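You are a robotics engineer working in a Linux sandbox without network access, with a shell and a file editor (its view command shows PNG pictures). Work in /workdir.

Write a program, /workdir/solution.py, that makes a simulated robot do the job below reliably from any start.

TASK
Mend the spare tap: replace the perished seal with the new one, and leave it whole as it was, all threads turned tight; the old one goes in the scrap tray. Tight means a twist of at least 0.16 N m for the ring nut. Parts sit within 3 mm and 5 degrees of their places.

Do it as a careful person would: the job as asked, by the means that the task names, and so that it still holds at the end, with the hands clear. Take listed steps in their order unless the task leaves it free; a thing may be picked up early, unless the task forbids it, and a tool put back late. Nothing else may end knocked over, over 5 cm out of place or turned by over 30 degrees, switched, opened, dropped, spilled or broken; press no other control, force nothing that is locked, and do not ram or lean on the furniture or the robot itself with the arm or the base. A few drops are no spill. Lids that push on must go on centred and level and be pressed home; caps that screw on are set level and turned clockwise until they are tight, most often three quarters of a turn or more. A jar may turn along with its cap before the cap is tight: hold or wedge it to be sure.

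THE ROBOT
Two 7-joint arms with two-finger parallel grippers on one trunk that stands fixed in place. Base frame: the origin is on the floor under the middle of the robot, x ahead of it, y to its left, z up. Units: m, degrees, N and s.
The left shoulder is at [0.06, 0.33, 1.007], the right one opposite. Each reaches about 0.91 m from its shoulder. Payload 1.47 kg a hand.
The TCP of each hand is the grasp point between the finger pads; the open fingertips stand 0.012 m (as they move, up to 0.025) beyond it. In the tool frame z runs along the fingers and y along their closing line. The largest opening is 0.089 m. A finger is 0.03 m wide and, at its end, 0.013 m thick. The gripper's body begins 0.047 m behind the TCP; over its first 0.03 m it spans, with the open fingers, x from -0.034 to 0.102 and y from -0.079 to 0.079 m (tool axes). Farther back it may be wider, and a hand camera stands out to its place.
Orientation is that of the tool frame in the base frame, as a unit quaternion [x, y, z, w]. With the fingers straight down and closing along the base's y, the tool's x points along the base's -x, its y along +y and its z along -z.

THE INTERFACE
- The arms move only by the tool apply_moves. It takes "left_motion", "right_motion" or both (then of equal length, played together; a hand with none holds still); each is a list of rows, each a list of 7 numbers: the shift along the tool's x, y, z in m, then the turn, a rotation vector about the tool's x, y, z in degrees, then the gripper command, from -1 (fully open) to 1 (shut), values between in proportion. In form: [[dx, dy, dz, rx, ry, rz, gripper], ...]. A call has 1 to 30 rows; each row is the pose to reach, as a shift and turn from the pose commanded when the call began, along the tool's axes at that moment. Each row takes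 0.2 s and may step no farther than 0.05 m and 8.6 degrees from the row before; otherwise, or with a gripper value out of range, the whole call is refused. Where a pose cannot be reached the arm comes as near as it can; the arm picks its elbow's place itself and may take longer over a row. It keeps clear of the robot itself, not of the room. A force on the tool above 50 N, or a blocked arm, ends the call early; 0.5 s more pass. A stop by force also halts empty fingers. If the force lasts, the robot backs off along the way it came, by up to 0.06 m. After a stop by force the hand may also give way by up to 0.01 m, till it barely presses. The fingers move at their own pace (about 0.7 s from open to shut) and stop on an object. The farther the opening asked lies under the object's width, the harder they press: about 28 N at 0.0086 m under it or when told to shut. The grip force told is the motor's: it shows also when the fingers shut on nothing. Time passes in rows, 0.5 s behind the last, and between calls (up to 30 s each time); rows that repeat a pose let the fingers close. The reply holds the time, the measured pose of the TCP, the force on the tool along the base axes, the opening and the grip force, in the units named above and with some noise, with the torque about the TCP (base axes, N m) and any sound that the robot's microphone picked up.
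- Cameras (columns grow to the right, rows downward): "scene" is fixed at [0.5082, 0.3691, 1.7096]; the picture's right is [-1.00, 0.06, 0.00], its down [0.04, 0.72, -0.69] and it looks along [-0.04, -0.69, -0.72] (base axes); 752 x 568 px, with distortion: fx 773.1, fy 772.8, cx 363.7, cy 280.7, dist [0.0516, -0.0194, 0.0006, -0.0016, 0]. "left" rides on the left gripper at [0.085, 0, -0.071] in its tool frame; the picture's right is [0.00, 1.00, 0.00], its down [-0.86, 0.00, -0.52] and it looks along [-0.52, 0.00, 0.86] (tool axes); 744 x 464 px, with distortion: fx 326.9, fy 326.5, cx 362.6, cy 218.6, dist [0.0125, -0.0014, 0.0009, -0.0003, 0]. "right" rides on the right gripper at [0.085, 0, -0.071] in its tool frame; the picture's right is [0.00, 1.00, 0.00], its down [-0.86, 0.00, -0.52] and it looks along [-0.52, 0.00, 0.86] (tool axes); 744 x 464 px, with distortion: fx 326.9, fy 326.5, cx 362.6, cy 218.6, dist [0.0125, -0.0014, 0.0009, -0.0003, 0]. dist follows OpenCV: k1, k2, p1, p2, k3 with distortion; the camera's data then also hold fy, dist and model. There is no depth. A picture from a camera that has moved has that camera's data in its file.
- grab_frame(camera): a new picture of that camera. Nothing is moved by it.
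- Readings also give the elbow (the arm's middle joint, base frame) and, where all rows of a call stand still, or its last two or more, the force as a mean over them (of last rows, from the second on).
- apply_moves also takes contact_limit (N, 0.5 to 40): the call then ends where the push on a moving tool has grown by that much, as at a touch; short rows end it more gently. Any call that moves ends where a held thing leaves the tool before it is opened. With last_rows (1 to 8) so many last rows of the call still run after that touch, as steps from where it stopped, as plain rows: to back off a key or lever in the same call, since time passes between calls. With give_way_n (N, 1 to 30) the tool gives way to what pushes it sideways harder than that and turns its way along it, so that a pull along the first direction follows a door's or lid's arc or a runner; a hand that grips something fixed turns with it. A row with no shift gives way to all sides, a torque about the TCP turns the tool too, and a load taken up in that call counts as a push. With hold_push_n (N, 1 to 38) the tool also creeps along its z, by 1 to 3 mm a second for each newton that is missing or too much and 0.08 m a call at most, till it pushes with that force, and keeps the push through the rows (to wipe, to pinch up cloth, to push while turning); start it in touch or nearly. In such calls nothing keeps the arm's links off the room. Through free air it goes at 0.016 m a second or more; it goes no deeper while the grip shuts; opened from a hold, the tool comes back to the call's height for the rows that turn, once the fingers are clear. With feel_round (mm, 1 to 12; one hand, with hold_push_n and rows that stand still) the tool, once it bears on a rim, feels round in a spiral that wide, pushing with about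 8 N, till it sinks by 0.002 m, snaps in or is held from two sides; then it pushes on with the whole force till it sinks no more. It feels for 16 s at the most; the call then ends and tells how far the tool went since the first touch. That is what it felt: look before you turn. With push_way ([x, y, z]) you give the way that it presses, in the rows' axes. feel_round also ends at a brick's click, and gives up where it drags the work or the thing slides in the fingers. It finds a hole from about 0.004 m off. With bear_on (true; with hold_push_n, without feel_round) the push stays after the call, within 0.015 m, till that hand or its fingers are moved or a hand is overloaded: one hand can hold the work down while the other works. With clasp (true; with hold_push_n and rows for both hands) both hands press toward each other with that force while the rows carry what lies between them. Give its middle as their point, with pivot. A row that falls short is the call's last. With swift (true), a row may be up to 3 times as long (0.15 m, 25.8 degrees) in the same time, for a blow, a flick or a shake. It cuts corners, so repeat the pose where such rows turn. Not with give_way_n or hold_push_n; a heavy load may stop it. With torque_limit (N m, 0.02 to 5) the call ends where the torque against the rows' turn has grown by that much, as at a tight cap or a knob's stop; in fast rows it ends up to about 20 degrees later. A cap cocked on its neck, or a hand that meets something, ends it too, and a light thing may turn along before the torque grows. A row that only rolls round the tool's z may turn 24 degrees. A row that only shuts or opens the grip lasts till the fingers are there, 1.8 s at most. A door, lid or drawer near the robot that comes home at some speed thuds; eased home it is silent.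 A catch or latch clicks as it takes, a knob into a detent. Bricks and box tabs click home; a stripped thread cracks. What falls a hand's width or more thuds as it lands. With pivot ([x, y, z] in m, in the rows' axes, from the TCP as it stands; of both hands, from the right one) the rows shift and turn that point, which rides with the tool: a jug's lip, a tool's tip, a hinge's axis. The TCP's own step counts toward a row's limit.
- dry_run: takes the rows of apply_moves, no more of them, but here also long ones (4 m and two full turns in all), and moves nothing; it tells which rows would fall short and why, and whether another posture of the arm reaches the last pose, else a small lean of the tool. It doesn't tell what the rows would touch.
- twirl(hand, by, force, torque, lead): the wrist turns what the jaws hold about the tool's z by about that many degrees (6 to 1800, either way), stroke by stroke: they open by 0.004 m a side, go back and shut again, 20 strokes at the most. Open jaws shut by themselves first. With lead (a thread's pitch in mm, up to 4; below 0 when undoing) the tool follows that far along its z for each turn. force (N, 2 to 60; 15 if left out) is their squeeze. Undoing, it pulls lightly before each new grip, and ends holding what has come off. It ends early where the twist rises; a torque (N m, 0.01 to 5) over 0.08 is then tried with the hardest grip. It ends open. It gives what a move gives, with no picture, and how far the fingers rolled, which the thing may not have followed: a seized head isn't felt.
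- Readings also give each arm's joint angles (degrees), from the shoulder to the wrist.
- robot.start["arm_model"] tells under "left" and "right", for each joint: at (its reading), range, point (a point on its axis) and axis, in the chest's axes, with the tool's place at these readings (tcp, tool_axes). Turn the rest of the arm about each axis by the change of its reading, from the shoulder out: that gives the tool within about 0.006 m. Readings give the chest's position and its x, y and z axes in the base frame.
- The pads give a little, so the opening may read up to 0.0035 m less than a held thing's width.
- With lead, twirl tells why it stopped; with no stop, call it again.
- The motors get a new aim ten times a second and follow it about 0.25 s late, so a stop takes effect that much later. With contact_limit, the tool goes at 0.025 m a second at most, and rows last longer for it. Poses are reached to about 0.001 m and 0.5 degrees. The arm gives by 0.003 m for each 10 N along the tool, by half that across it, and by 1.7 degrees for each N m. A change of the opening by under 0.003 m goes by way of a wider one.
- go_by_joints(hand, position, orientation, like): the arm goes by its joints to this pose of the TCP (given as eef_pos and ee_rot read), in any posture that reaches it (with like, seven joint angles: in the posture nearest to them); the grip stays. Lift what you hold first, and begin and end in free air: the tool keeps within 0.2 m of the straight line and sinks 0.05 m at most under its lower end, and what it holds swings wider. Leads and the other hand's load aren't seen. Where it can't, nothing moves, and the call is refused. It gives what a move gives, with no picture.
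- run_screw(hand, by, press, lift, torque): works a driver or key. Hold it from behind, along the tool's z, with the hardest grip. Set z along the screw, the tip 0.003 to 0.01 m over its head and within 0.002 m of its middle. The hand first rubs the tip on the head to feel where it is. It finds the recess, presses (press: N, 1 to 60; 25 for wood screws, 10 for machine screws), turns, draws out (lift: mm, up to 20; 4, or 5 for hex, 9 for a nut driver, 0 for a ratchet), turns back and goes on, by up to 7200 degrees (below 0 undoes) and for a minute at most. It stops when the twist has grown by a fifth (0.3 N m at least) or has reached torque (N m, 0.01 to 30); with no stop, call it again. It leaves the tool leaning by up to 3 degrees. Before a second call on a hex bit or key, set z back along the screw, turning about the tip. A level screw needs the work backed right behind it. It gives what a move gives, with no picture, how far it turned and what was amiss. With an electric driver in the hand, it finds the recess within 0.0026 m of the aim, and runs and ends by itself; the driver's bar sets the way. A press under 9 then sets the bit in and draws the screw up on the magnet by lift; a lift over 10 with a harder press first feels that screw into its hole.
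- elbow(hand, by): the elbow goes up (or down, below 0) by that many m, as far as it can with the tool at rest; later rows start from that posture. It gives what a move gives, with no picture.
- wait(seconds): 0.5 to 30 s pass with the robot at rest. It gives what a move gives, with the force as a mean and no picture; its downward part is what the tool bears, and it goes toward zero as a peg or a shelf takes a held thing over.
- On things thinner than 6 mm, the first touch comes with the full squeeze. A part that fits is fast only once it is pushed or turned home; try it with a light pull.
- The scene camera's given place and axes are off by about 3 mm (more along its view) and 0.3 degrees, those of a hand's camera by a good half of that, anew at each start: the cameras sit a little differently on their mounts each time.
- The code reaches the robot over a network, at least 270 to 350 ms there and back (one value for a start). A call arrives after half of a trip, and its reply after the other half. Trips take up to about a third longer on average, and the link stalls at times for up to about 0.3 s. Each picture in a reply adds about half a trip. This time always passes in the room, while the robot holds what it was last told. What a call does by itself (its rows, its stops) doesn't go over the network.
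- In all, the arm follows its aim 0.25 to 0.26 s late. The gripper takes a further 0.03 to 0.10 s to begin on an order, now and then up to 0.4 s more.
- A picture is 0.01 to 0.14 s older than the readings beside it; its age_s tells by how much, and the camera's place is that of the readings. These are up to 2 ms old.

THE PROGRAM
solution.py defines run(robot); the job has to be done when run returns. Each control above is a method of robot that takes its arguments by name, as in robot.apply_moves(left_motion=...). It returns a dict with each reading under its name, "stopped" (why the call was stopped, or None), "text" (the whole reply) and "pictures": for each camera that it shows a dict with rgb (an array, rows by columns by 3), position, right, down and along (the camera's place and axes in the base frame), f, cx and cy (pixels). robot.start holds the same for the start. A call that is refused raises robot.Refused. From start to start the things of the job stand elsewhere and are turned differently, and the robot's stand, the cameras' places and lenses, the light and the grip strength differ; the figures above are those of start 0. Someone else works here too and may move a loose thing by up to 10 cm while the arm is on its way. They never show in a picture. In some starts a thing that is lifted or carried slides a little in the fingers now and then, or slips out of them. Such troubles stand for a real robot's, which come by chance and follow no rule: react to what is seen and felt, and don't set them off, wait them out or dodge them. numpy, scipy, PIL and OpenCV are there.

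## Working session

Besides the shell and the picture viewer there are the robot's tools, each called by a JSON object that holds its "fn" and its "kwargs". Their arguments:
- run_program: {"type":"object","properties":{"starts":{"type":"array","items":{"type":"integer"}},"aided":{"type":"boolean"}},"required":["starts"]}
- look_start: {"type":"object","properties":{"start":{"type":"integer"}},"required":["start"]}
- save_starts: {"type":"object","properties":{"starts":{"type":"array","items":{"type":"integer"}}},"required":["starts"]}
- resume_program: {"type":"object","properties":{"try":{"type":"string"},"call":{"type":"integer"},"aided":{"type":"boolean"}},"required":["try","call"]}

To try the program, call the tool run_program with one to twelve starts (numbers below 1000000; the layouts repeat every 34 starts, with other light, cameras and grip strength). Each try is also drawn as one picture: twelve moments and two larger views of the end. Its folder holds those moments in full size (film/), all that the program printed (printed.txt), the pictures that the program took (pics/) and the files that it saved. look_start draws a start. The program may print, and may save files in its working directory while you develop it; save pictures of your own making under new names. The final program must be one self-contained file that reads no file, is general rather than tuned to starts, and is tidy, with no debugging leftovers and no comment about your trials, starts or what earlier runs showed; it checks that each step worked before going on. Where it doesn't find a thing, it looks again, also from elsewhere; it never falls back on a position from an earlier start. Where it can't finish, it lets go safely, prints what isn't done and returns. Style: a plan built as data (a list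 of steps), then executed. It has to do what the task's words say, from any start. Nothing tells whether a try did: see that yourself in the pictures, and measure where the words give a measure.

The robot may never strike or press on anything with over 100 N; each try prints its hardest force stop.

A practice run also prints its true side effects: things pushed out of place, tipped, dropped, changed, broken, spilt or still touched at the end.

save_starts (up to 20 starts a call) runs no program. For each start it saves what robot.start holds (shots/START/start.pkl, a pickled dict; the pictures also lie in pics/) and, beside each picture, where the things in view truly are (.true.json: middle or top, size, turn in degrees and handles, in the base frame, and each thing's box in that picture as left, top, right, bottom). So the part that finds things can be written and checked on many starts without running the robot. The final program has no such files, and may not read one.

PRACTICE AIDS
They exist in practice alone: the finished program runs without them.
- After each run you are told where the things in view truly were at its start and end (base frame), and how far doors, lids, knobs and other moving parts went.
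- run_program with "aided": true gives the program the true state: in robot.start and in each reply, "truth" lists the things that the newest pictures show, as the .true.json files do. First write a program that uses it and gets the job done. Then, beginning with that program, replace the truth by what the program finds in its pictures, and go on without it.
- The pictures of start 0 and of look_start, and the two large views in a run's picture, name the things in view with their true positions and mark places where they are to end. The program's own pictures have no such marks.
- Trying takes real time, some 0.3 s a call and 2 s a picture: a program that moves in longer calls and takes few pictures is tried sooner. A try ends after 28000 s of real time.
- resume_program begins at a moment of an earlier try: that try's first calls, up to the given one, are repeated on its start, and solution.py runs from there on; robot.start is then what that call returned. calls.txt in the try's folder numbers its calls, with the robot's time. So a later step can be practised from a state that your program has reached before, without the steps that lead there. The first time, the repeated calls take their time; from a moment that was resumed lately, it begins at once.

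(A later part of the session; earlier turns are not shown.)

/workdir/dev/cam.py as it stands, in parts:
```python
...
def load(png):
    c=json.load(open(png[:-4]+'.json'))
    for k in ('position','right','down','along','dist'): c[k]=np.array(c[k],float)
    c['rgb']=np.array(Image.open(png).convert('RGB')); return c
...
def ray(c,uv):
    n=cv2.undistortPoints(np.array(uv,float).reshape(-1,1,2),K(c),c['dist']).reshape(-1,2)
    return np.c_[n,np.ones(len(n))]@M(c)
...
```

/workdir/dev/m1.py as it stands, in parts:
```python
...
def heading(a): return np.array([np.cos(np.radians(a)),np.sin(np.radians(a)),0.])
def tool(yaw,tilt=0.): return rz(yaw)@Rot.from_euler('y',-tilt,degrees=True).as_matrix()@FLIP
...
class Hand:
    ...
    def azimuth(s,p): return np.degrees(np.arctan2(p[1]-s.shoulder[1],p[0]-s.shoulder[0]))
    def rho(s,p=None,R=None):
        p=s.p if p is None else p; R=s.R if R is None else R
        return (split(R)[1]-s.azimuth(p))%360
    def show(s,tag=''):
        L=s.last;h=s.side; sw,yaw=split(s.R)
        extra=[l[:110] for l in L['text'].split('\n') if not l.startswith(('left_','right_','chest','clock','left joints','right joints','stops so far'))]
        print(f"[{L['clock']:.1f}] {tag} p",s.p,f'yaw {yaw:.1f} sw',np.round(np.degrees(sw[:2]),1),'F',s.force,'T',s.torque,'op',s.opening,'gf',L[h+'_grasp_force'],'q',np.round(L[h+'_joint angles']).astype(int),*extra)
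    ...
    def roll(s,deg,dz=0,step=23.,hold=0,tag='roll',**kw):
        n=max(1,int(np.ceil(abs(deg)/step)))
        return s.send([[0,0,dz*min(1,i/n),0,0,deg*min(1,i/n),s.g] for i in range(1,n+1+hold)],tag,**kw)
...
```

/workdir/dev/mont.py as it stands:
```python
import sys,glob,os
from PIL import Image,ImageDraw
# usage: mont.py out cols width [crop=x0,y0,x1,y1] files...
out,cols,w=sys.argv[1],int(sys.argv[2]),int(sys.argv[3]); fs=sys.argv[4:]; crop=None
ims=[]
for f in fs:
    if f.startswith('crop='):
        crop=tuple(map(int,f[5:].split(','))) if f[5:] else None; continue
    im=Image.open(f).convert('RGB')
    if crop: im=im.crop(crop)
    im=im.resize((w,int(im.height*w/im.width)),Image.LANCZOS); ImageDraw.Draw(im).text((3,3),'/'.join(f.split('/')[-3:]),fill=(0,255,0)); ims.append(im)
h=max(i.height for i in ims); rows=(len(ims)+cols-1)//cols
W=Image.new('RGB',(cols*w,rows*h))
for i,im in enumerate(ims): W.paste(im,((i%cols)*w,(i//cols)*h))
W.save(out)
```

```bash
cd /workdir; python3 dev/mont.py pics/a.png 3 660 crop=0,0,330,330 shots/16/pics/000_scene.png shots/24/pics/000_scene.png shots/32/pics/000_scene.png shots/2/pics/000_scene.png shots/7/pics/000_scene.png shots/4/pics/000_scene.png
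```

```text
(no output)
```

View /workdir/pics/a.png

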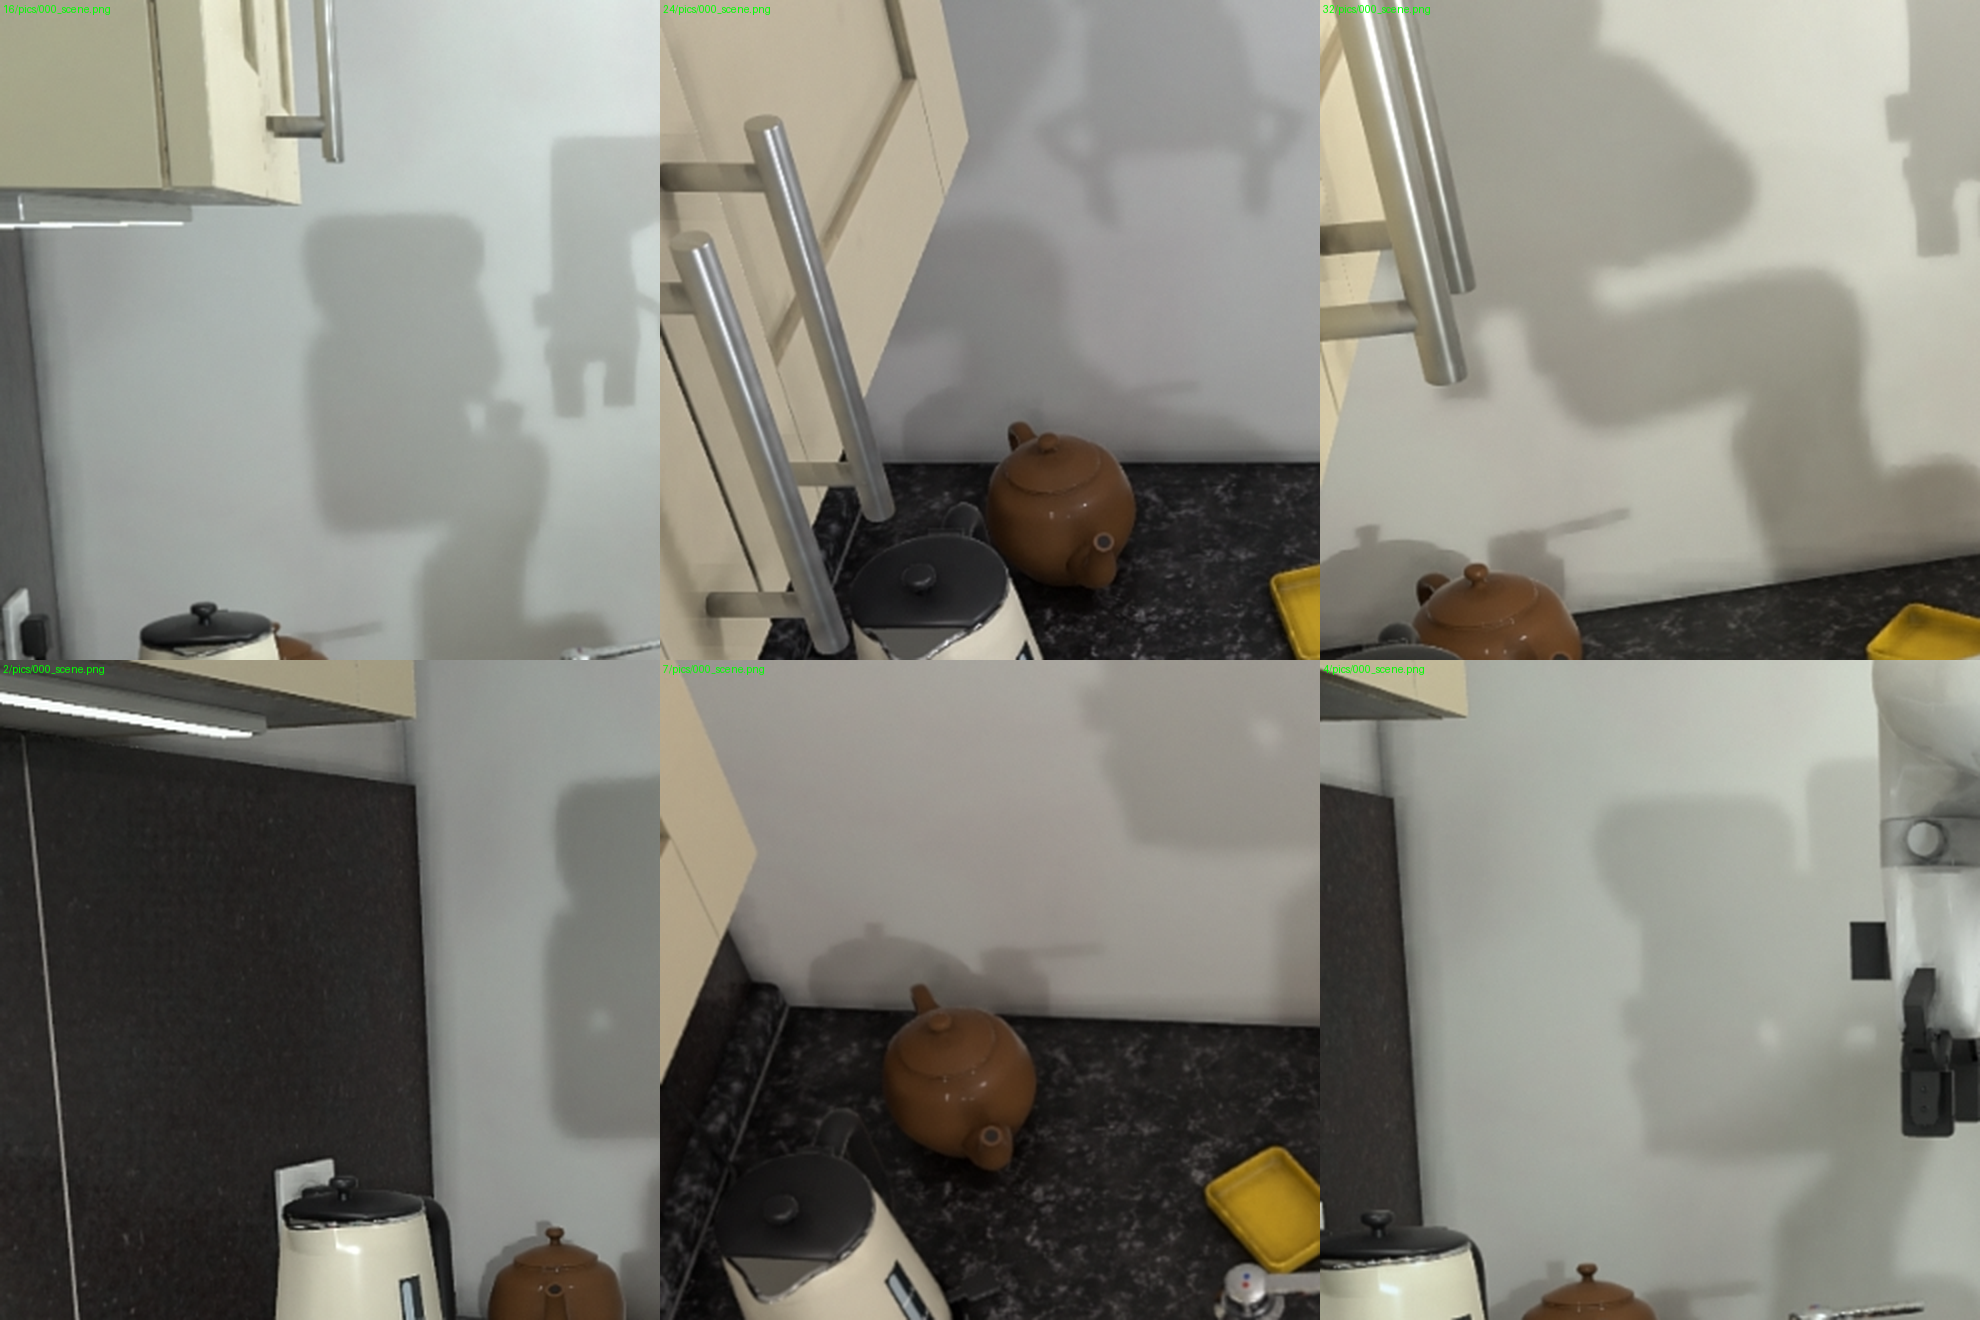

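```bash
cd /workdir; python3 - <<'E'
import sys; sys.path.insert(0,'dev')
from cam import *
def tri(L):
    A=np.zeros((3,3));b=np.zeros(3)
    for s,T,uv in L:
        c=load(f'shots/{s}/pics/000_scene.png'); d=ray(c,[uv])[0]; d/=np.linalg.norm(d); Pm=np.eye(3)-np.outer(d,d); A+=Pm; b+=Pm@(c['position']-[*T,0])
    return np.linalg.solve(A,b)
print('corner',tri([(16,(.54,-.16),(150,102)),(7,(.59,-.11),(48,98)),(2,(.44,-.16),(207,28)),(4,(.44,-.06),(73,28))]))
print('handle',tri([(16,(.54,-.16),(167,80)),(32,(.59,-.11),(62,191))]))
E
```

```text
corner [0.2475 0.0079 1.5023]
handle [0.2067 0.4298 1.5254]
```

```bash
cd /workdir; cat > dev/s1.py <<'E'
import pickle
def run(robot):
    tr={t['name']:t for t in robot.start['truth']}
    T=np.array([*tr['perished seal']['centre'][:2],0]); side='right' if T[1]<0 else 'left'; sg=1 if side=='left' else -1
    A=Hand(robot,side); B=Hand(robot,'left' if side=='right' else 'right')
    p=B.shoulder+np.array([.27,0,.27]); B.go((p,tool(B.azimuth(p)+B.rho())),step=.045)
    az=A.azimuth(T); u=heading(az); v=heading(az+90)
    p=A.shoulder+u*.36+[0,0,.23]
    q=[az,-10,0,80,0,90,0] if side=='right' else [-az,-10,0,80,0,90,0]
    R=tool(az+180,-25)
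    A.last=robot.go_by_joints(hand=side,position=list(p),orientation=list(Rot.from_matrix(R).as_quat()),like=q); A.show('joints')
    cp,cR=p,R; shots=[]
    def go(p,R):
        nonlocal cp,cR
        fake={**A.last,side+'_eef_pos':cp,side+'_ee_rot':Rot.from_matrix(cR).as_quat()}; A.last=fake
        A.go((p,R),step=.045); cp,cR=p,R
        print('   err',(A.p-p)*1000,Rot.from_matrix(A.R@R.T).as_rotvec(degrees=True))
    def look():
        r=robot.grab_frame(camera=side); shots.append((r['pictures'][side],A.p,A.R)); print('   cam in tool',A.R.T@(r['pictures'][side]['position']-A.p)*1000)
    look()
    go(T-u*.06+[0,0,1.18],tool(az+180,-28)); look()
    go(T+[-.08,-.2,1.17],tool(az+180,-28)); look()
    go(T-u*.04+[0,0,1.14],tool(az+180)); look()
    go(T-u*.04+[0,0,1.14],tool(az+90)); look()
    go(T-u*.04+[0,0,1.14],tool(az+15)); look()
    go(T-u*.04+[0,0,1.14],tool(az+270)); look()
    for i in range(3): A.roll(0,hold=2); print('   err',(A.p-cp)*1000,Rot.from_matrix(A.R@cR.T).as_rotvec(degrees=True))
    for d in ([.0005,0,0],[.0005,0,0],[0,.0005,0],[0,0,-.001],[0,0,-.001],[0,0,-.01],[0,0,.01]): go(cp+d,cR)
    pickle.dump(shots,open('shots.pkl','wb'))
E
cat dev/m1.py dev/s1.py > solution.py
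```

```text
(no output)
```

{"fn": "run_program", "kwargs": {"starts": [46,58,59,41], "aided": true}}

```text
start 46: the program ran to its end; ended at 43 s after 26 calls; force stops 0; side effects: none; picture: runs/012_start46/film.png
truly, at the start (base frame, m): new seal middle [0.474, 0.004, 0.904], turned -55.0 degrees; swivel spout middle [0.59, 0.004, 1.0], turned -90.0 degrees; slip ring middle [0.59, -0.059, 1.014], turned -90.0 degrees; tap shroud middle [0.59, -0.06, 1.036], turned -90.0 degrees; tap handle middle [0.556, -0.06, 1.07], turned -90.0 degrees; perished seal middle [0.59, -0.06, 0.964], turned -90.0 degrees; scrap top [0.651, -0.216, 0.904], turned -55.0 degrees
truly, at the end (base frame, m): new seal middle [0.474, 0.004, 0.904], turned -55.0 degrees; swivel spout middle [0.59, 0.004, 1.0], turned -90.0 degrees; slip ring middle [0.59, -0.059, 1.014], turned -90.0 degrees; tap shroud middle [0.59, -0.06, 1.036], turned -90.0 degrees; tap handle middle [0.556, -0.06, 1.07], turned -90.0 degrees; perished seal middle [0.59, -0.06, 0.964], turned -90.0 degrees; scrap top [0.651, -0.216, 0.904], turned -55.0 degrees; scrap tray middle [0.651, -0.216, 0.911], turned -55.0 degrees; kettle switch middle [0.843, -0.138, 0.938], turned to 0.0 degrees (shut 0.0, open 14.0); kettle middle [0.94, -0.114, 1.014], turned -90.0 degrees; kitchen scale tare button middle [0.844, 0.135, 0.919], slid to -0.0 (shut 0.0, open 0.002); kettle base middle [0.94, -0.082, 0.911], turned -90.0 degrees
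truly, parts that move: kettle switch turns from 0 (shut) to 14 (open) degrees: 0 at the start, 0 to 0 on the way, 0 at the end; kitchen scale tare button slides from 0 (shut) to 2 (open) mm: -0 at the start, -0 to -0 on the way, -0 at the end
 1.1398] yaw -158.6 sw [ 0.  -0.1] F [-0.4 -0.8 -0.8] T [0.   0.02 0.02] op 0.0886 gf 0.0 q [ 9 21 26 63 -9 98 11]
[30.7] go p [ 0.5546 -0.0789  1.1396] yaw -62.8 sw [ 0.1 -0.1] F [-0.5  0.3  0. ] T [-0.02  0.05  0.  ] op 0.0886 gf 0.1 q [ -1  24  42  62 -16  99 -81]
   err [ 0.2416 -0.743  -0.4   ] [ 0.0977 -0.0599  0.1722]
   cam in tool [ 84.9196  -0.2825 -71.1121]
[32.6] roll p [ 0.5546 -0.0788  1.1399] yaw -62.9 sw [ 0.1 -0.1] F [-0.08 -0.11  0.08] T [ 0.01  0.01 -0.01] op 0.0886 gf 0.0 q [ -1  24  42  62 -16  99 -81]
   err [ 0.2416 -0.643  -0.1   ] [ 0.0977 -0.0599  0.0744]
[34.0] roll p [ 0.5546 -0.0788  1.1399] yaw -62.9 sw [ 0.1 -0.1] F [-0.28 -0.14 -0.08] T [ 0.03 -0.01 -0.03] op 0.0886 gf 0.0 q [ -1  24  42  62 -16  99 -81]
   err [ 0.2416 -0.643  -0.1   ] [ 0.0977 -0.0599  0.0744]
[35.5] roll p [ 0.5546 -0.0788  1.1399] yaw -62.9 sw [ 0.1 -0.1] F [ 0.08 -0.14  0.27] T [0.   0.   0.02] op 0.0886 gf 0.2 q [ -1  24  42  62 -16  99 -81]
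   err [ 0.2416 -0.643  -0.1   ] [ 0.0977 -0.0599  0.0744]
[36.5] go p [ 0.5546 -0.0788  1.1399] yaw -62.9 sw [ 0.1 -0.1] F [ 0.4 -0.6  0.2] T [ 0.03 -0.02 -0.02] op 0.0886 gf 0.1 q [ -1  24  42  62 -16  99 -81]
   err [-0.2584 -0.643  -0.1   ] [ 0.0977 -0.0599  0.0744]
[37.5] go p [ 0.5546 -0.0788  1.1399] yaw -62.9 sw [ 0.1 -0.1] F [-0.4 -0.2 -0.1] T [ 0.    0.   -0.03] op 0.0886 gf 0.1 q [ -1  24  42  62 -16  99 -81]
   err [-0.7584 -0.643  -0.1   ] [ 0.0977 -0.0599  0.0744]
[38.5] go p [ 0.5551 -0.0778  1.1401] yaw -62.9 sw [ 0.1 -0.1] F [0.2 0.6 0. ] T [-0.03  0.02  0.  ] op 0.0886 gf 0.0 q [ -1  24  42  62 -16  99 -81]
   err [-0.2584 -0.143   0.1   ] [ 0.0977 -0.0599  0.0744]
[39.5] go p [ 0.555  -0.0778  1.1401] yaw -62.9 sw [ 0.1 -0.1] F [ 0.3 -1.1 -0.1] T [ 0.03 -0.02  0.03] op 0.0886 gf 0.0 q [ -1  24  42  62 -16  99 -81]
   err [-0.3584 -0.143   1.1   ] [ 0.0977 -0.0599  0.0744]
[40.5] go p [ 0.555  -0.0777  1.1381] yaw -62.9 sw [ 0.1 -0.1] F [-0.7 -0.7 -0.3] T [ 0.01  0.   -0.02] op 0.0886 gf 0.1 q [ -1  24  42  62 -16  99 -81]
   err [-0.3584 -0.043   0.1   ] [ 0.0977 -0.0599  0.0744]
[41.6] go p [ 0.555  -0.077   1.1282] yaw -62.9 sw [ 0.1 -0.1] F [ 0.8 -0.1  0.1] T [ 0.01 -0.01 -0.01] op 0.0886 gf 0.0 q [ -2  23  42  65 -15  97 -81]
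   err [-0.3584  0.657   0.2   ] [ 0.0977 -0.0599  0.0744]
[42.6] go p [ 0.5551 -0.0776  1.1375] yaw -62.9 sw [ 0.1 -0.1] F [-0.5  0.3  0.5] T [-0.01  0.    0.02] op 0.0886 gf 0.1 q [ -1  24  42  62 -16  99 -81]
   err [-0.2584  0.057  -0.5   ] [ 0.0977 -0.0599  0.0744]

start 58: the program crashed; ended at 8 s after 4 calls; force stops 0; side effects: none; picture: runs/012_start58/film.png
truly, at the start (base frame, m): new seal middle [0.581, 0.156, 0.904], turned 8.0 degrees; swivel spout middle [0.485, 0.349, 1.0], turned -45.0 degrees; slip ring middle [0.53, 0.305, 1.014], turned -45.0 degrees; tap shroud middle [0.53, 0.304, 1.036], turned -45.0 degrees; tap handle middle [0.506, 0.28, 1.07], turned -45.0 degrees; perished seal middle [0.53, 0.304, 0.964], turned -45.0 degrees; scrap top [0.704, 0.201, 0.904], turned -27.0 degrees
truly, at the end (base frame, m): new seal middle [0.581, 0.156, 0.904], turned 8.0 degrees; swivel spout middle [0.485, 0.349, 1.0], turned -45.0 degrees; slip ring middle [0.53, 0.305, 1.014], turned -45.0 degrees; tap shroud middle [0.53, 0.304, 1.036], turned -45.0 degrees; tap handle middle [0.506, 0.28, 1.07], turned -45.0 degrees; perished seal middle [0.53, 0.304, 0.964], turned -45.0 degrees; scrap top [0.704, 0.201, 0.904], turned -27.0 degrees
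[3.1] go p [ 0.3309 -0.3313  1.2765] yaw -53.0 sw [0.2 0.2] F [-0.1 -0.6  0.1] T [ 0.03 -0.01  0.  ] op 0.0888 gf 0.0 q [  28  -26  -16   86   -8  118 -117]
[6.7] joints p [0.4197 0.3099 1.2364] yaw 176.5 sw [ -1.3 -25. ] F [-0.3 -1.1  0.1] T [-0.02  0.    0.02] op 0.0891 gf 0.1 q [ 30 -38 -14 112 -14  80  12]
   cam in tool [ 85.7049   0.1887 -71.0876]
Traceback (most recent call last):
  File "solution.py", line 90, in run
    go(T-u*.06+[0,0,1.18],tool(az+180,-28)); look()
    ~~^^^^^^^^^^^^^^^^^^^^^^^^^^^^^^^^^^^^^
  File "solution.py", line 85, in go
    A.go((p,R),step=.045); cp,cR=p,R
    ~~~~^^^^^^^^^^^^^^^^^
  File "solution.py", line 52, in go
    if s.send(rows,tag,**kw): return s.last['stopped']
       ~~~~~~^^^^^^^^^^^^^^^
  File "solution.py", line 33, in send
    s.last=s.robot.apply_moves(**{s.side+'_motion':[[float(v) for v in r] for r in rows]},**kw); s.show(tag); return s.last['stopped']
           ~~~~~~~~~~~~~~~~~~~^^^^^^^^^^^^^^^^^^^^^^^^^^^^^^^^^^^^^^^^^^^^^^^^^^^^^^^^^^^^^^^^^
Refused: -1.0022471910112358 is not a number from -1 to 1

start 59: the program ran to its end; ended at 41 s after 26 calls; force stops 0; side effects: none; picture: runs/012_start59/film.png
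truly, at the start (base frame, m): new seal middle [0.461, -0.264, 0.904], turned 66.0 degrees; swivel spout middle [0.44, -0.096, 1.0], turned -90.0 degrees; slip ring middle [0.44, -0.159, 1.014], turned -90.0 degrees; tap shroud middle [0.44, -0.16, 1.036], turned -90.0 degrees; tap handle middle [0.406, -0.16, 1.07], turned -90.0 degrees; perished seal middle [0.44, -0.16, 0.964], turned -90.0 degrees; scrap top [0.594, -0.197, 0.904], turned -126.0 degrees
truly, at the end (base frame, m): new seal middle [0.461, -0.264, 0.904], turned 66.0 degrees; swivel spout middle [0.44, -0.096, 1.0], turned -90.0 degrees; slip ring middle [0.44, -0.159, 1.014], turned -90.0 degrees; tap shroud middle [0.44, -0.16, 1.036], turned -90.0 degrees; tap handle middle [0.406, -0.16, 1.07], turned -90.0 degrees; perished seal middle [0.44, -0.16, 0.964], turned -90.0 degrees; scrap top [0.594, -0.197, 0.904], turned -126.0 degrees; scrap tray middle [0.594, -0.197, 0.911], turned -126.0 degrees; kettle switch middle [0.693, -0.238, 0.938], turned to 0.0 degrees (shut 0.0, open 14.0); kettle lid middle [0.791, -0.186, 1.115], turned to -0.0 degrees (shut 0.0, open 82.0); kettle middle [0.79, -0.214, 1.014], turned -90.0 degrees; kitchen scale tare button middle [0.694, 0.035, 0.919], slid to -0.0 (shut 0.0, open 0.002); kettle base middle [0.79, -0.182, 0.911], turned -90.0 degrees
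truly, parts that move: kettle lid turns from 0 (shut) to 82 (open) degrees: -0 at the start, -0 to -0 on the way, -0 at the end; kettle switch turns from 0 (shut) to 14 (open) degrees: 0 at the start, 0 to 0 on the way, 0 at the end; kitchen scale tare button slides from 0 (shut) to 2 (open) mm: -0 at the start, -0 to -0 on the way, -0 at the end
.6] go p [ 0.4035 -0.1763  1.1402] yaw -161.4 sw [0.1 0. ] F [-0.2  0.5  0.4] T [0.   0.01 0.02] op 0.0888 gf 0.0 q [ -5 -20  22 107   7  92  -2]
[28.8] go p [ 0.4037 -0.1765  1.1402] yaw -65.8 sw [0.1 0.1] F [-0.1 -0.9 -0.8] T [-0.02 -0.02 -0.01] op 0.0888 gf 0.1 q [  9 -18  12 107   4  91 -94]
   err [ 0.2127 -0.1654  0.2   ] [0.0623 0.0961 0.1382]
   cam in tool [ 84.6085  -0.4184 -70.7576]
[30.6] roll p [ 0.4037 -0.1765  1.1403] yaw -66.0 sw [0.1 0.1] F [-0.02  0.01  0.13] T [-0.01 -0.02  0.02] op 0.0888 gf 0.1 q [  9 -18  12 107   4  91 -94]
   err [ 0.2127 -0.1654  0.3   ] [ 0.0623  0.0961 -0.1164]
[32.1] roll p [ 0.4037 -0.1765  1.1403] yaw -66.0 sw [0.1 0.1] F [-0.29 -0.1  -0.03] T [ 0.   -0.02 -0.01] op 0.0888 gf 0.0 q [  9 -18  12 107   4  91 -94]
   err [ 0.2127 -0.1654  0.3   ] [ 0.0623  0.0961 -0.1164]
[33.5] roll p [ 0.4037 -0.1765  1.1403] yaw -66.0 sw [0.1 0.1] F [ 0.05 -0.05 -0.02] T [-0.02  0.    0.  ] op 0.0888 gf 0.1 q [  9 -18  12 107   4  91 -94]
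   err [ 0.2127 -0.1654  0.3   ] [ 0.0623  0.0961 -0.1164]
[34.5] go p [ 0.4037 -0.1765  1.1403] yaw -66.0 sw [0.1 0.1] F [-0.4  0.1  0.4] T [-0.02  0.   -0.03] op 0.0888 gf 0.0 q [  9 -18  12 107   4  91 -94]
   err [-0.2873 -0.1654  0.3   ] [ 0.0623  0.0961 -0.1164]
[35.5] go p [ 0.4048 -0.1767  1.1401] yaw -66.0 sw [0.1 0.1] F [-0.2 -0.1  1. ] T [0.01 0.   0.  ] op 0.0888 gf 0.0 q [  9 -18  12 106   4  91 -94]
   err [ 0.3127 -0.3654  0.1   ] [ 0.0623  0.0961 -0.1164]
[36.5] go p [ 0.4046 -0.1755  1.1403] yaw -66.0 sw [0.1 0.1] F [ 0.2 -0.3  0.7] T [-0.01  0.    0.  ] op 0.0888 gf 0.1 q [  9 -18  12 106   4  91 -94]
   err [0.1127 0.3346 0.3   ] [ 0.0623  0.0961 -0.1164]
[37.5] go p [ 0.4048 -0.1755  1.139 ] yaw -66.0 sw [0.1 0.1] F [ 0.2 -0.5 -1.4] T [-0.03  0.    0.03] op 0.0888 gf 0.0 q [  9 -18  12 107   4  91 -94]
   err [0.3127 0.3346 0.    ] [ 0.0623  0.0961 -0.1164]
[38.5] go p [ 0.4045 -0.1755  1.1382] yaw -66.0 sw [0.1 0.1] F [-0.5  0.2  0.7] T [-0.02 -0.02  0.  ] op 0.0888 gf 0.1 q [  9 -18  12 107   4  91 -94]
   err [0.0127 0.3346 0.2   ] [ 0.0623  0.0961 -0.1164]
[39.6] go p [ 0.4047 -0.1762  1.1278] yaw -66.0 sw [0.1 0.1] F [ 0.7  0.3 -0.3] T [ 0.02 -0.01 -0.02] op 0.0888 gf 0.1 q [  9 -19  12 109   4  89 -94]
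   err [ 0.2127 -0.3654 -0.2   ] [ 0.0623  0.0961 -0.1164]
[40.6] go p [ 0.4045 -0.1761  1.1376] yaw -66.0 sw [0.1 0.1] F [-0.6  0.2 -0.2] T [ 0.    0.   -0.03] op 0.0888 gf 0.1 q [  9 -18  12 107   4  91 -94]
   err [ 0.0127 -0.2654 -0.4   ] [ 0.0623  0.0961 -0.1164]

start 41: the program ran to its end; ended at 42 s after 26 calls; force stops 0; side effects: none; picture: runs/012_start41/film.png
truly, at the start (base frame, m): new seal middle [0.448, -0.327, 0.904], turned 164.0 degrees; swivel spout middle [0.59, -0.046, 1.0], turned -90.0 degrees; slip ring middle [0.59, -0.109, 1.014], turned -90.0 degrees; tap shroud middle [0.59, -0.11, 1.036], turned -90.0 degrees; tap handle middle [0.556, -0.11, 1.07], turned -90.0 degrees; perished seal middle [0.59, -0.11, 0.964], turned -90.0 degrees; scrap top [0.591, -0.3, 0.904], turned -49.0 degrees
truly, at the end (base frame, m): new seal middle [0.448, -0.327, 0.904], turned 164.0 degrees; swivel spout middle [0.59, -0.046, 1.0], turned -90.0 degrees; slip ring middle [0.59, -0.109, 1.014], turned -90.0 degrees; tap shroud middle [0.59, -0.11, 1.036], turned -90.0 degrees; tap handle middle [0.556, -0.11, 1.07], turned -90.0 degrees; perished seal middle [0.59, -0.11, 0.964], turned -90.0 degrees; scrap top [0.591, -0.3, 0.904], turned -49.0 degrees; scrap tray middle [0.591, -0.3, 0.911], turned -49.0 degrees; kettle switch middle [0.843, -0.188, 0.938], turned to 0.0 degrees (shut 0.0, open 14.0); kettle lid middle [0.941, -0.136, 1.115], turned to -0.0 degrees (shut 0.0, open 82.0); kettle middle [0.94, -0.164, 1.014], turned -90.0 degrees; kitchen scale tare button middle [0.844, 0.085, 0.919], slid to -0.0 (shut 0.0, open 0.002); kettle base middle [0.94, -0.132, 0.911], turned -90.0 degrees
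truly, parts that move: kettle switch turns from 0 (shut) to 14 (open) degrees: 0 at the start, 0 to 0 on the way, 0 at the end; kettle lid turns from 0 (shut) to 82 (open) degrees: -0 at the start, -0 to -0 on the way, -0 at the end; kitchen scale tare button slides from 0 (shut) to 2 (open) mm: -0 at the start, -0 to -0 on the way, -0 at the end
0.553  -0.1254  1.14  ] yaw -163.0 sw [-0.   0.2] F [ 0.1 -0.6  0. ] T [0.   0.04 0.  ] op 0.0886 gf 0.1 q [ 0 16 29 70 -8 96 10]
[29.3] go p [ 0.5529 -0.1253  1.1401] yaw -67.3 sw [ 0.1 -0.2] F [ 0.3 -0.1 -0.2] T [0.   0.03 0.02] op 0.0886 gf 0.0 q [ -7  17  39  70 -11  96 -83]
   err [-0.1563  0.0351  0.1   ] [ 0.1269 -0.2225  0.2039]
   cam in tool [ 85.5172  -0.2824 -70.455 ]
[31.3] roll p [ 0.553  -0.1254  1.1399] yaw -67.6 sw [-0.1 -0.1] F [ 0.21 -0.15  0.12] T [ 0.05 -0.03 -0.01] op 0.0886 gf 0.0 q [ -7  17  39  70 -11  96 -83]
   err [-0.0563 -0.0649 -0.1   ] [-0.0636 -0.0953 -0.1139]
[32.7] roll p [ 0.553  -0.1254  1.1399] yaw -67.6 sw [ 0.  -0.2] F [-0.36  0.06  0.08] T [-0.02  0.01 -0.03] op 0.0886 gf 0.0 q [ -7  17  39  70 -11  96 -83]
   err [-0.0563 -0.0649 -0.1   ] [ 0.0317 -0.159  -0.1139]
[34.1] roll p [ 0.553  -0.1254  1.1399] yaw -67.6 sw [-0.1 -0.1] F [ 0.04  0.16 -0.34] T [-0.01 -0.01  0.01] op 0.0886 gf 0.1 q [ -7  17  39  70 -11  96 -83]
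   err [-0.0563 -0.0649 -0.1   ] [-0.0636 -0.0953 -0.1139]
[35.2] go p [ 0.5539 -0.1252  1.1397] yaw -67.6 sw [ 0.  -0.2] F [0.5 0.2 0.5] T [0.   0.02 0.01] op 0.0886 gf 0.1 q [ -7  18  39  70 -11  96 -83]
   err [ 0.3437  0.1351 -0.3   ] [ 0.0317 -0.159  -0.1139]
[36.3] go p [ 0.5538 -0.1252  1.1401] yaw -67.6 sw [-0.1 -0.1] F [ 0.   0.6 -0.2] T [0.02 0.   0.01] op 0.0886 gf 0.0 q [ -7  18  39  70 -11  96 -83]
   err [-0.2563  0.1351  0.1   ] [-0.0636 -0.0953 -0.1139]
[37.4] go p [ 0.5539 -0.1252  1.14  ] yaw -67.6 sw [ 0.  -0.2] F [0.4 0.5 0.5] T [ 0.01 -0.01 -0.03] op 0.0886 gf 0.0 q [ -7  18  39  70 -11  96 -83]
   err [-0.1563 -0.3649  0.    ] [ 0.0317 -0.159  -0.1139]
[38.4] go p [ 0.5539 -0.1254  1.1389] yaw -67.6 sw [-0.1 -0.1] F [-0.4  0.1  0.3] T [0.03 0.   0.02] op 0.0886 gf 0.0 q [ -7  17  39  70 -11  96 -83]
   err [-0.1563 -0.5649 -0.1   ] [-0.0636 -0.0953 -0.1139]
[39.5] go p [ 0.5539 -0.1252  1.1379] yaw -67.6 sw [-0.1 -0.1] F [-0.6 -1.   0.6] T [0.01 0.   0.  ] op 0.0886 gf 0.0 q [ -7  17  39  70 -11  96 -83]
   err [-0.1563 -0.3649 -0.1   ] [-0.0636 -0.0953 -0.1139]
[40.6] go p [ 0.5546 -0.1252  1.1286] yaw -67.6 sw [-0.  -0.3] F [-0.4  0.8 -0.1] T [ 0.02  0.   -0.02] op 0.0886 gf 0.1 q [ -8  17  39  73 -11  94 -83]
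   err [ 0.5437 -0.3649  0.6   ] [-0.032  -0.2543 -0.1139]
[41.7] go p [ 0.5548 -0.1256  1.1376] yaw -67.6 sw [ 0.  -0.2] F [-0.4 -0.3  0.7] T [ 0.   -0.02  0.02] op 0.0886 gf 0.0 q [ -7  18  39  70 -11  96 -83]
   err [ 0.7437 -0.7649 -0.4   ] [ 0.0317 -0.159  -0.1139]
```

```bash
cd /workdir; ls -d runs/*; ls -la --time-style=full-iso runs/01[2-5]*/printed.txt;  grep -E 'err|cam in' runs/012*/printed.txt; grep -v -E 'err|cam in' runs/013*/printed.txt | head -14 | cut -c1-200
```

```text
runs/002_start1
runs/004_start34
runs/005_start34
runs/006_start34
runs/007_start34
runs/008_start34
runs/009_start34
runs/010_start34
runs/011_start34
runs/012_start41
runs/012_start46
runs/012_start58
runs/012_start59
-rw-r--r-- 1 agent agent 4125 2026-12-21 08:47:33.650586567 +0000 runs/012_start41/printed.txt
-rw-r--r-- 1 agent agent 4141 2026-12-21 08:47:29.570586426 +0000 runs/012_start46/printed.txt
-rw-r--r-- 1 agent agent 1484 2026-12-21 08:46:48.843295240 +0000 runs/012_start58/printed.txt
-rw-r--r-- 1 agent agent 4119 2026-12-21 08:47:29.014586407 +0000 runs/012_start59/printed.txt
runs/012_start41/printed.txt:   cam in tool [ 84.4885  -0.5197 -71.0498]
runs/012_start41/printed.txt:   err [-0.7845  0.4027  0.9   ] [-0.0317  0.5161  0.0495]
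runs/012_start41/printed.txt:   cam in tool [ 83.952   -1.4752 -71.5022]
runs/012_start41/printed.txt:   err [-1.3  0.7 -0.9] [-0.0213 -0.1051  0.0387]
runs/012_start41/printed.txt:   cam in tool [ 84.7769  -0.0737 -71.2791]
runs/012_start41/printed.txt:   err [ 0.2437 -0.3649  0.    ] [ 0.1348 -0.09   -0.058 ]
runs/012_start41/printed.txt:   cam in tool [ 84.633   -0.7552 -70.1001]
runs/012_start41/printed.txt:   err [-0.1563 -0.3649 -0.4   ] [-0.0636 -0.0953 -0.1139]
runs/012_start41/printed.txt:   cam in tool [ 84.7361   0.6626 -70.76  ]
runs/012_start41/printed.txt:   err [-0.0563  0.7351  0.    ] [-0.1085 -0.0369 -0.0933]
runs/012_start41/printed.txt:   cam in tool [ 85.5882   0.0122 -70.4452]
runs/012_start41/printed.txt:   err [-0.1563  0.0351  0.1   ] [ 0.1269 -0.2225  0.2039]
runs/012_start41/printed.txt:   cam in tool [ 85.5172  -0.2824 -70.455 ]
runs/012_start41/printed.txt:   err [-0.0563 -0.0649 -0.1   ] [-0.0636 -0.0953 -0.1139]
runs/012_start41/printed.txt:   err [-0.0563 -0.0649 -0.1   ] [ 0.0317 -0.159  -0.1139]
runs/012_start41/printed.txt:   err [-0.0563 -0.0649 -0.1   ] [-0.0636 -0.0953 -0.1139]
runs/012_start41/printed.txt:   err [ 0.3437  0.1351 -0.3   ] [ 0.0317 -0.159  -0.1139]
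runs/012_start41/printed.txt:   err [-0.2563  0.1351  0.1   ] [-0.0636 -0.0953 -0.1139]
runs/012_start41/printed.txt:   err [-0.1563 -0.3649  0.    ] [ 0.0317 -0.159  -0.1139]
runs/012_start41/printed.txt:   err [-0.1563 -0.5649 -0.1   ] [-0.0636 -0.0953 -0.1139]
runs/012_start41/printed.txt:   err [-0.1563 -0.3649 -0.1   ] [-0.0636 -0.0953 -0.1139]
runs/012_start41/printed.txt:   err [ 0.5437 -0.3649  0.6   ] [-0.032  -0.2543 -0.1139]
runs/012_start41/printed.txt:   err [ 0.7437 -0.7649 -0.4   ] [ 0.0317 -0.159  -0.1139]
runs/012_start46/printed.txt:   cam in tool [ 84.7554   0.2743 -71.8363]
runs/012_start46/printed.txt:   err [-0.8376 -0.2645  0.    ] [-0.2027 -0.0354  0.1396]
runs/012_start46/printed.txt:   cam in tool [ 84.7906   0.7218 -70.8259]
runs/012_start46/printed.txt:   err [-0.6  0.3  0.4] [-0.235   0.0997  0.12  ]
runs/012_start46/printed.txt:   cam in tool [ 84.5773   0.649  -70.9372]
runs/012_start46/printed.txt:   err [0.7416 0.757  0.3   ] [ 0.1649 -0.1961 -0.2852]
runs/012_start46/printed.txt:   cam in tool [ 84.3014  -0.5756 -71.7331]
runs/012_start46/printed.txt:   err [0.3416 0.057  0.4   ] [-0.0598 -0.0976 -0.0233]
runs/012_start46/printed.txt:   cam in tool [ 85.4927   0.3989 -70.8549]
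runs/012_start46/printed.txt:   err [ 0.0416 -0.343   0.1   ] [-0.0411  0.107  -0.0524]
runs/012_start46/printed.txt:   cam in tool [ 85.3581  -0.5347 -70.8412]
runs/012_start46/printed.txt:   err [ 0.2416 -0.743  -0.4   ] [ 0.0977 -0.0599  0.1722]
runs/012_start46/printed.txt:   cam in tool [ 84.9196  -0.2825 -71.1121]
runs/012_start46/printed.txt:   err [ 0.2416 -0.643  -0.1   ] [ 0.0977 -0.0599  0.0744]
runs/012_start46/printed.txt:   err [ 0.2416 -0.643  -0.1   ] [ 0.0977 -0.0599  0.0744]
runs/012_start46/printed.txt:   err [ 0.2416 -0.643  -0.1   ] [ 0.0977 -0.0599  0.0744]
runs/012_start46/printed.txt:   err [-0.2584 -0.643  -0.1   ] [ 0.0977 -0.0599  0.0744]
runs/012_start46/printed.txt:   err [-0.7584 -0.643  -0.1   ] [ 0.0977 -0.0599  0.0744]
runs/012_start46/printed.txt:   err [-0.2584 -0.143   0.1   ] [ 0.0977 -0.0599  0.0744]
runs/012_start46/printed.txt:   err [-0.3584 -0.143   1.1   ] [ 0.0977 -0.0599  0.0744]
runs/012_start46/printed.txt:   err [-0.3584 -0.043   0.1   ] [ 0.0977 -0.0599  0.0744]
runs/012_start46/printed.txt:   err [-0.3584  0.657   0.2   ] [ 0.0977 -0.0599  0.0744]
runs/012_start46/printed.txt:   err [-0.2584  0.057  -0.5   ] [ 0.0977 -0.0599  0.0744]
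runs/012_start58/printed.txt:   cam in tool [ 85.7049   0.1887 -71.0876]
runs/012_start59/printed.txt:   cam in tool [ 84.9349  -0.4514 -70.8357]
runs/012_start59/printed.txt:   err [-0.4309 -0.698   0.3   ] [ 0.1385 -0.0429  0.2134]
runs/012_start59/printed.txt:   cam in tool [ 84.7421   0.5985 -70.9532]
runs/012_start59/printed.txt:   err [-0.2  0.7  0.2] [0.0007 0.0697 0.1688]
runs/012_start59/printed.txt:   cam in tool [ 84.3236   0.6675 -70.965 ]
runs/012_start59/printed.txt:   err [1.0127 1.7346 0.1   ] [-0.2479  0.0642  0.2473]
runs/012_start59/printed.txt:   cam in tool [ 84.5364   1.7107 -70.3312]
runs/012_start59/printed.txt:   err [0.6127 1.0346 0.7   ] [ 0.2546 -0.0285  0.1382]
runs/012_start59/printed.txt:   cam in tool [ 85.6259   0.0223 -70.9304]
runs/012_start59/printed.txt:   err [0.5127 0.3346 0.1   ] [ 0.0383 -0.108   0.1592]
runs/012_start59/printed.txt:   cam in tool [ 85.5371  -0.4129 -70.561 ]
runs/012_start59/printed.txt:   err [ 0.2127 -0.1654  0.2   ] [0.0623 0.0961 0.1382]
runs/012_start59/printed.txt:   cam in tool [ 84.6085  -0.4184 -70.7576]
runs/012_start59/printed.txt:   err [ 0.2127 -0.1654  0.3   ] [ 0.0623  0.0961 -0.1164]
runs/012_start59/printed.txt:   err [ 0.2127 -0.1654  0.3   ] [ 0.0623  0.0961 -0.1164]
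runs/012_start59/printed.txt:   err [ 0.2127 -0.1654  0.3   ] [ 0.0623  0.0961 -0.1164]
runs/012_start59/printed.txt:   err [-0.2873 -0.1654  0.3   ] [ 0.0623  0.0961 -0.1164]
runs/012_start59/printed.txt:   err [ 0.3127 -0.3654  0.1   ] [ 0.0623  0.0961 -0.1164]
runs/012_start59/printed.txt:   err [0.1127 0.3346 0.3   ] [ 0.0623  0.0961 -0.1164]
runs/012_start59/printed.txt:   err [0.3127 0.3346 0.    ] [ 0.0623  0.0961 -0.1164]
runs/012_start59/printed.txt:   err [0.0127 0.3346 0.2   ] [ 0.0623  0.0961 -0.1164]
runs/012_start59/printed.txt:   err [ 0.2127 -0.3654 -0.2   ] [ 0.0623  0.0961 -0.1164]
runs/012_start59/printed.txt:   err [ 0.0127 -0.2654 -0.4   ] [ 0.0623  0.0961 -0.1164]grep: runs/013*/printed.txt: No such file or directory
```

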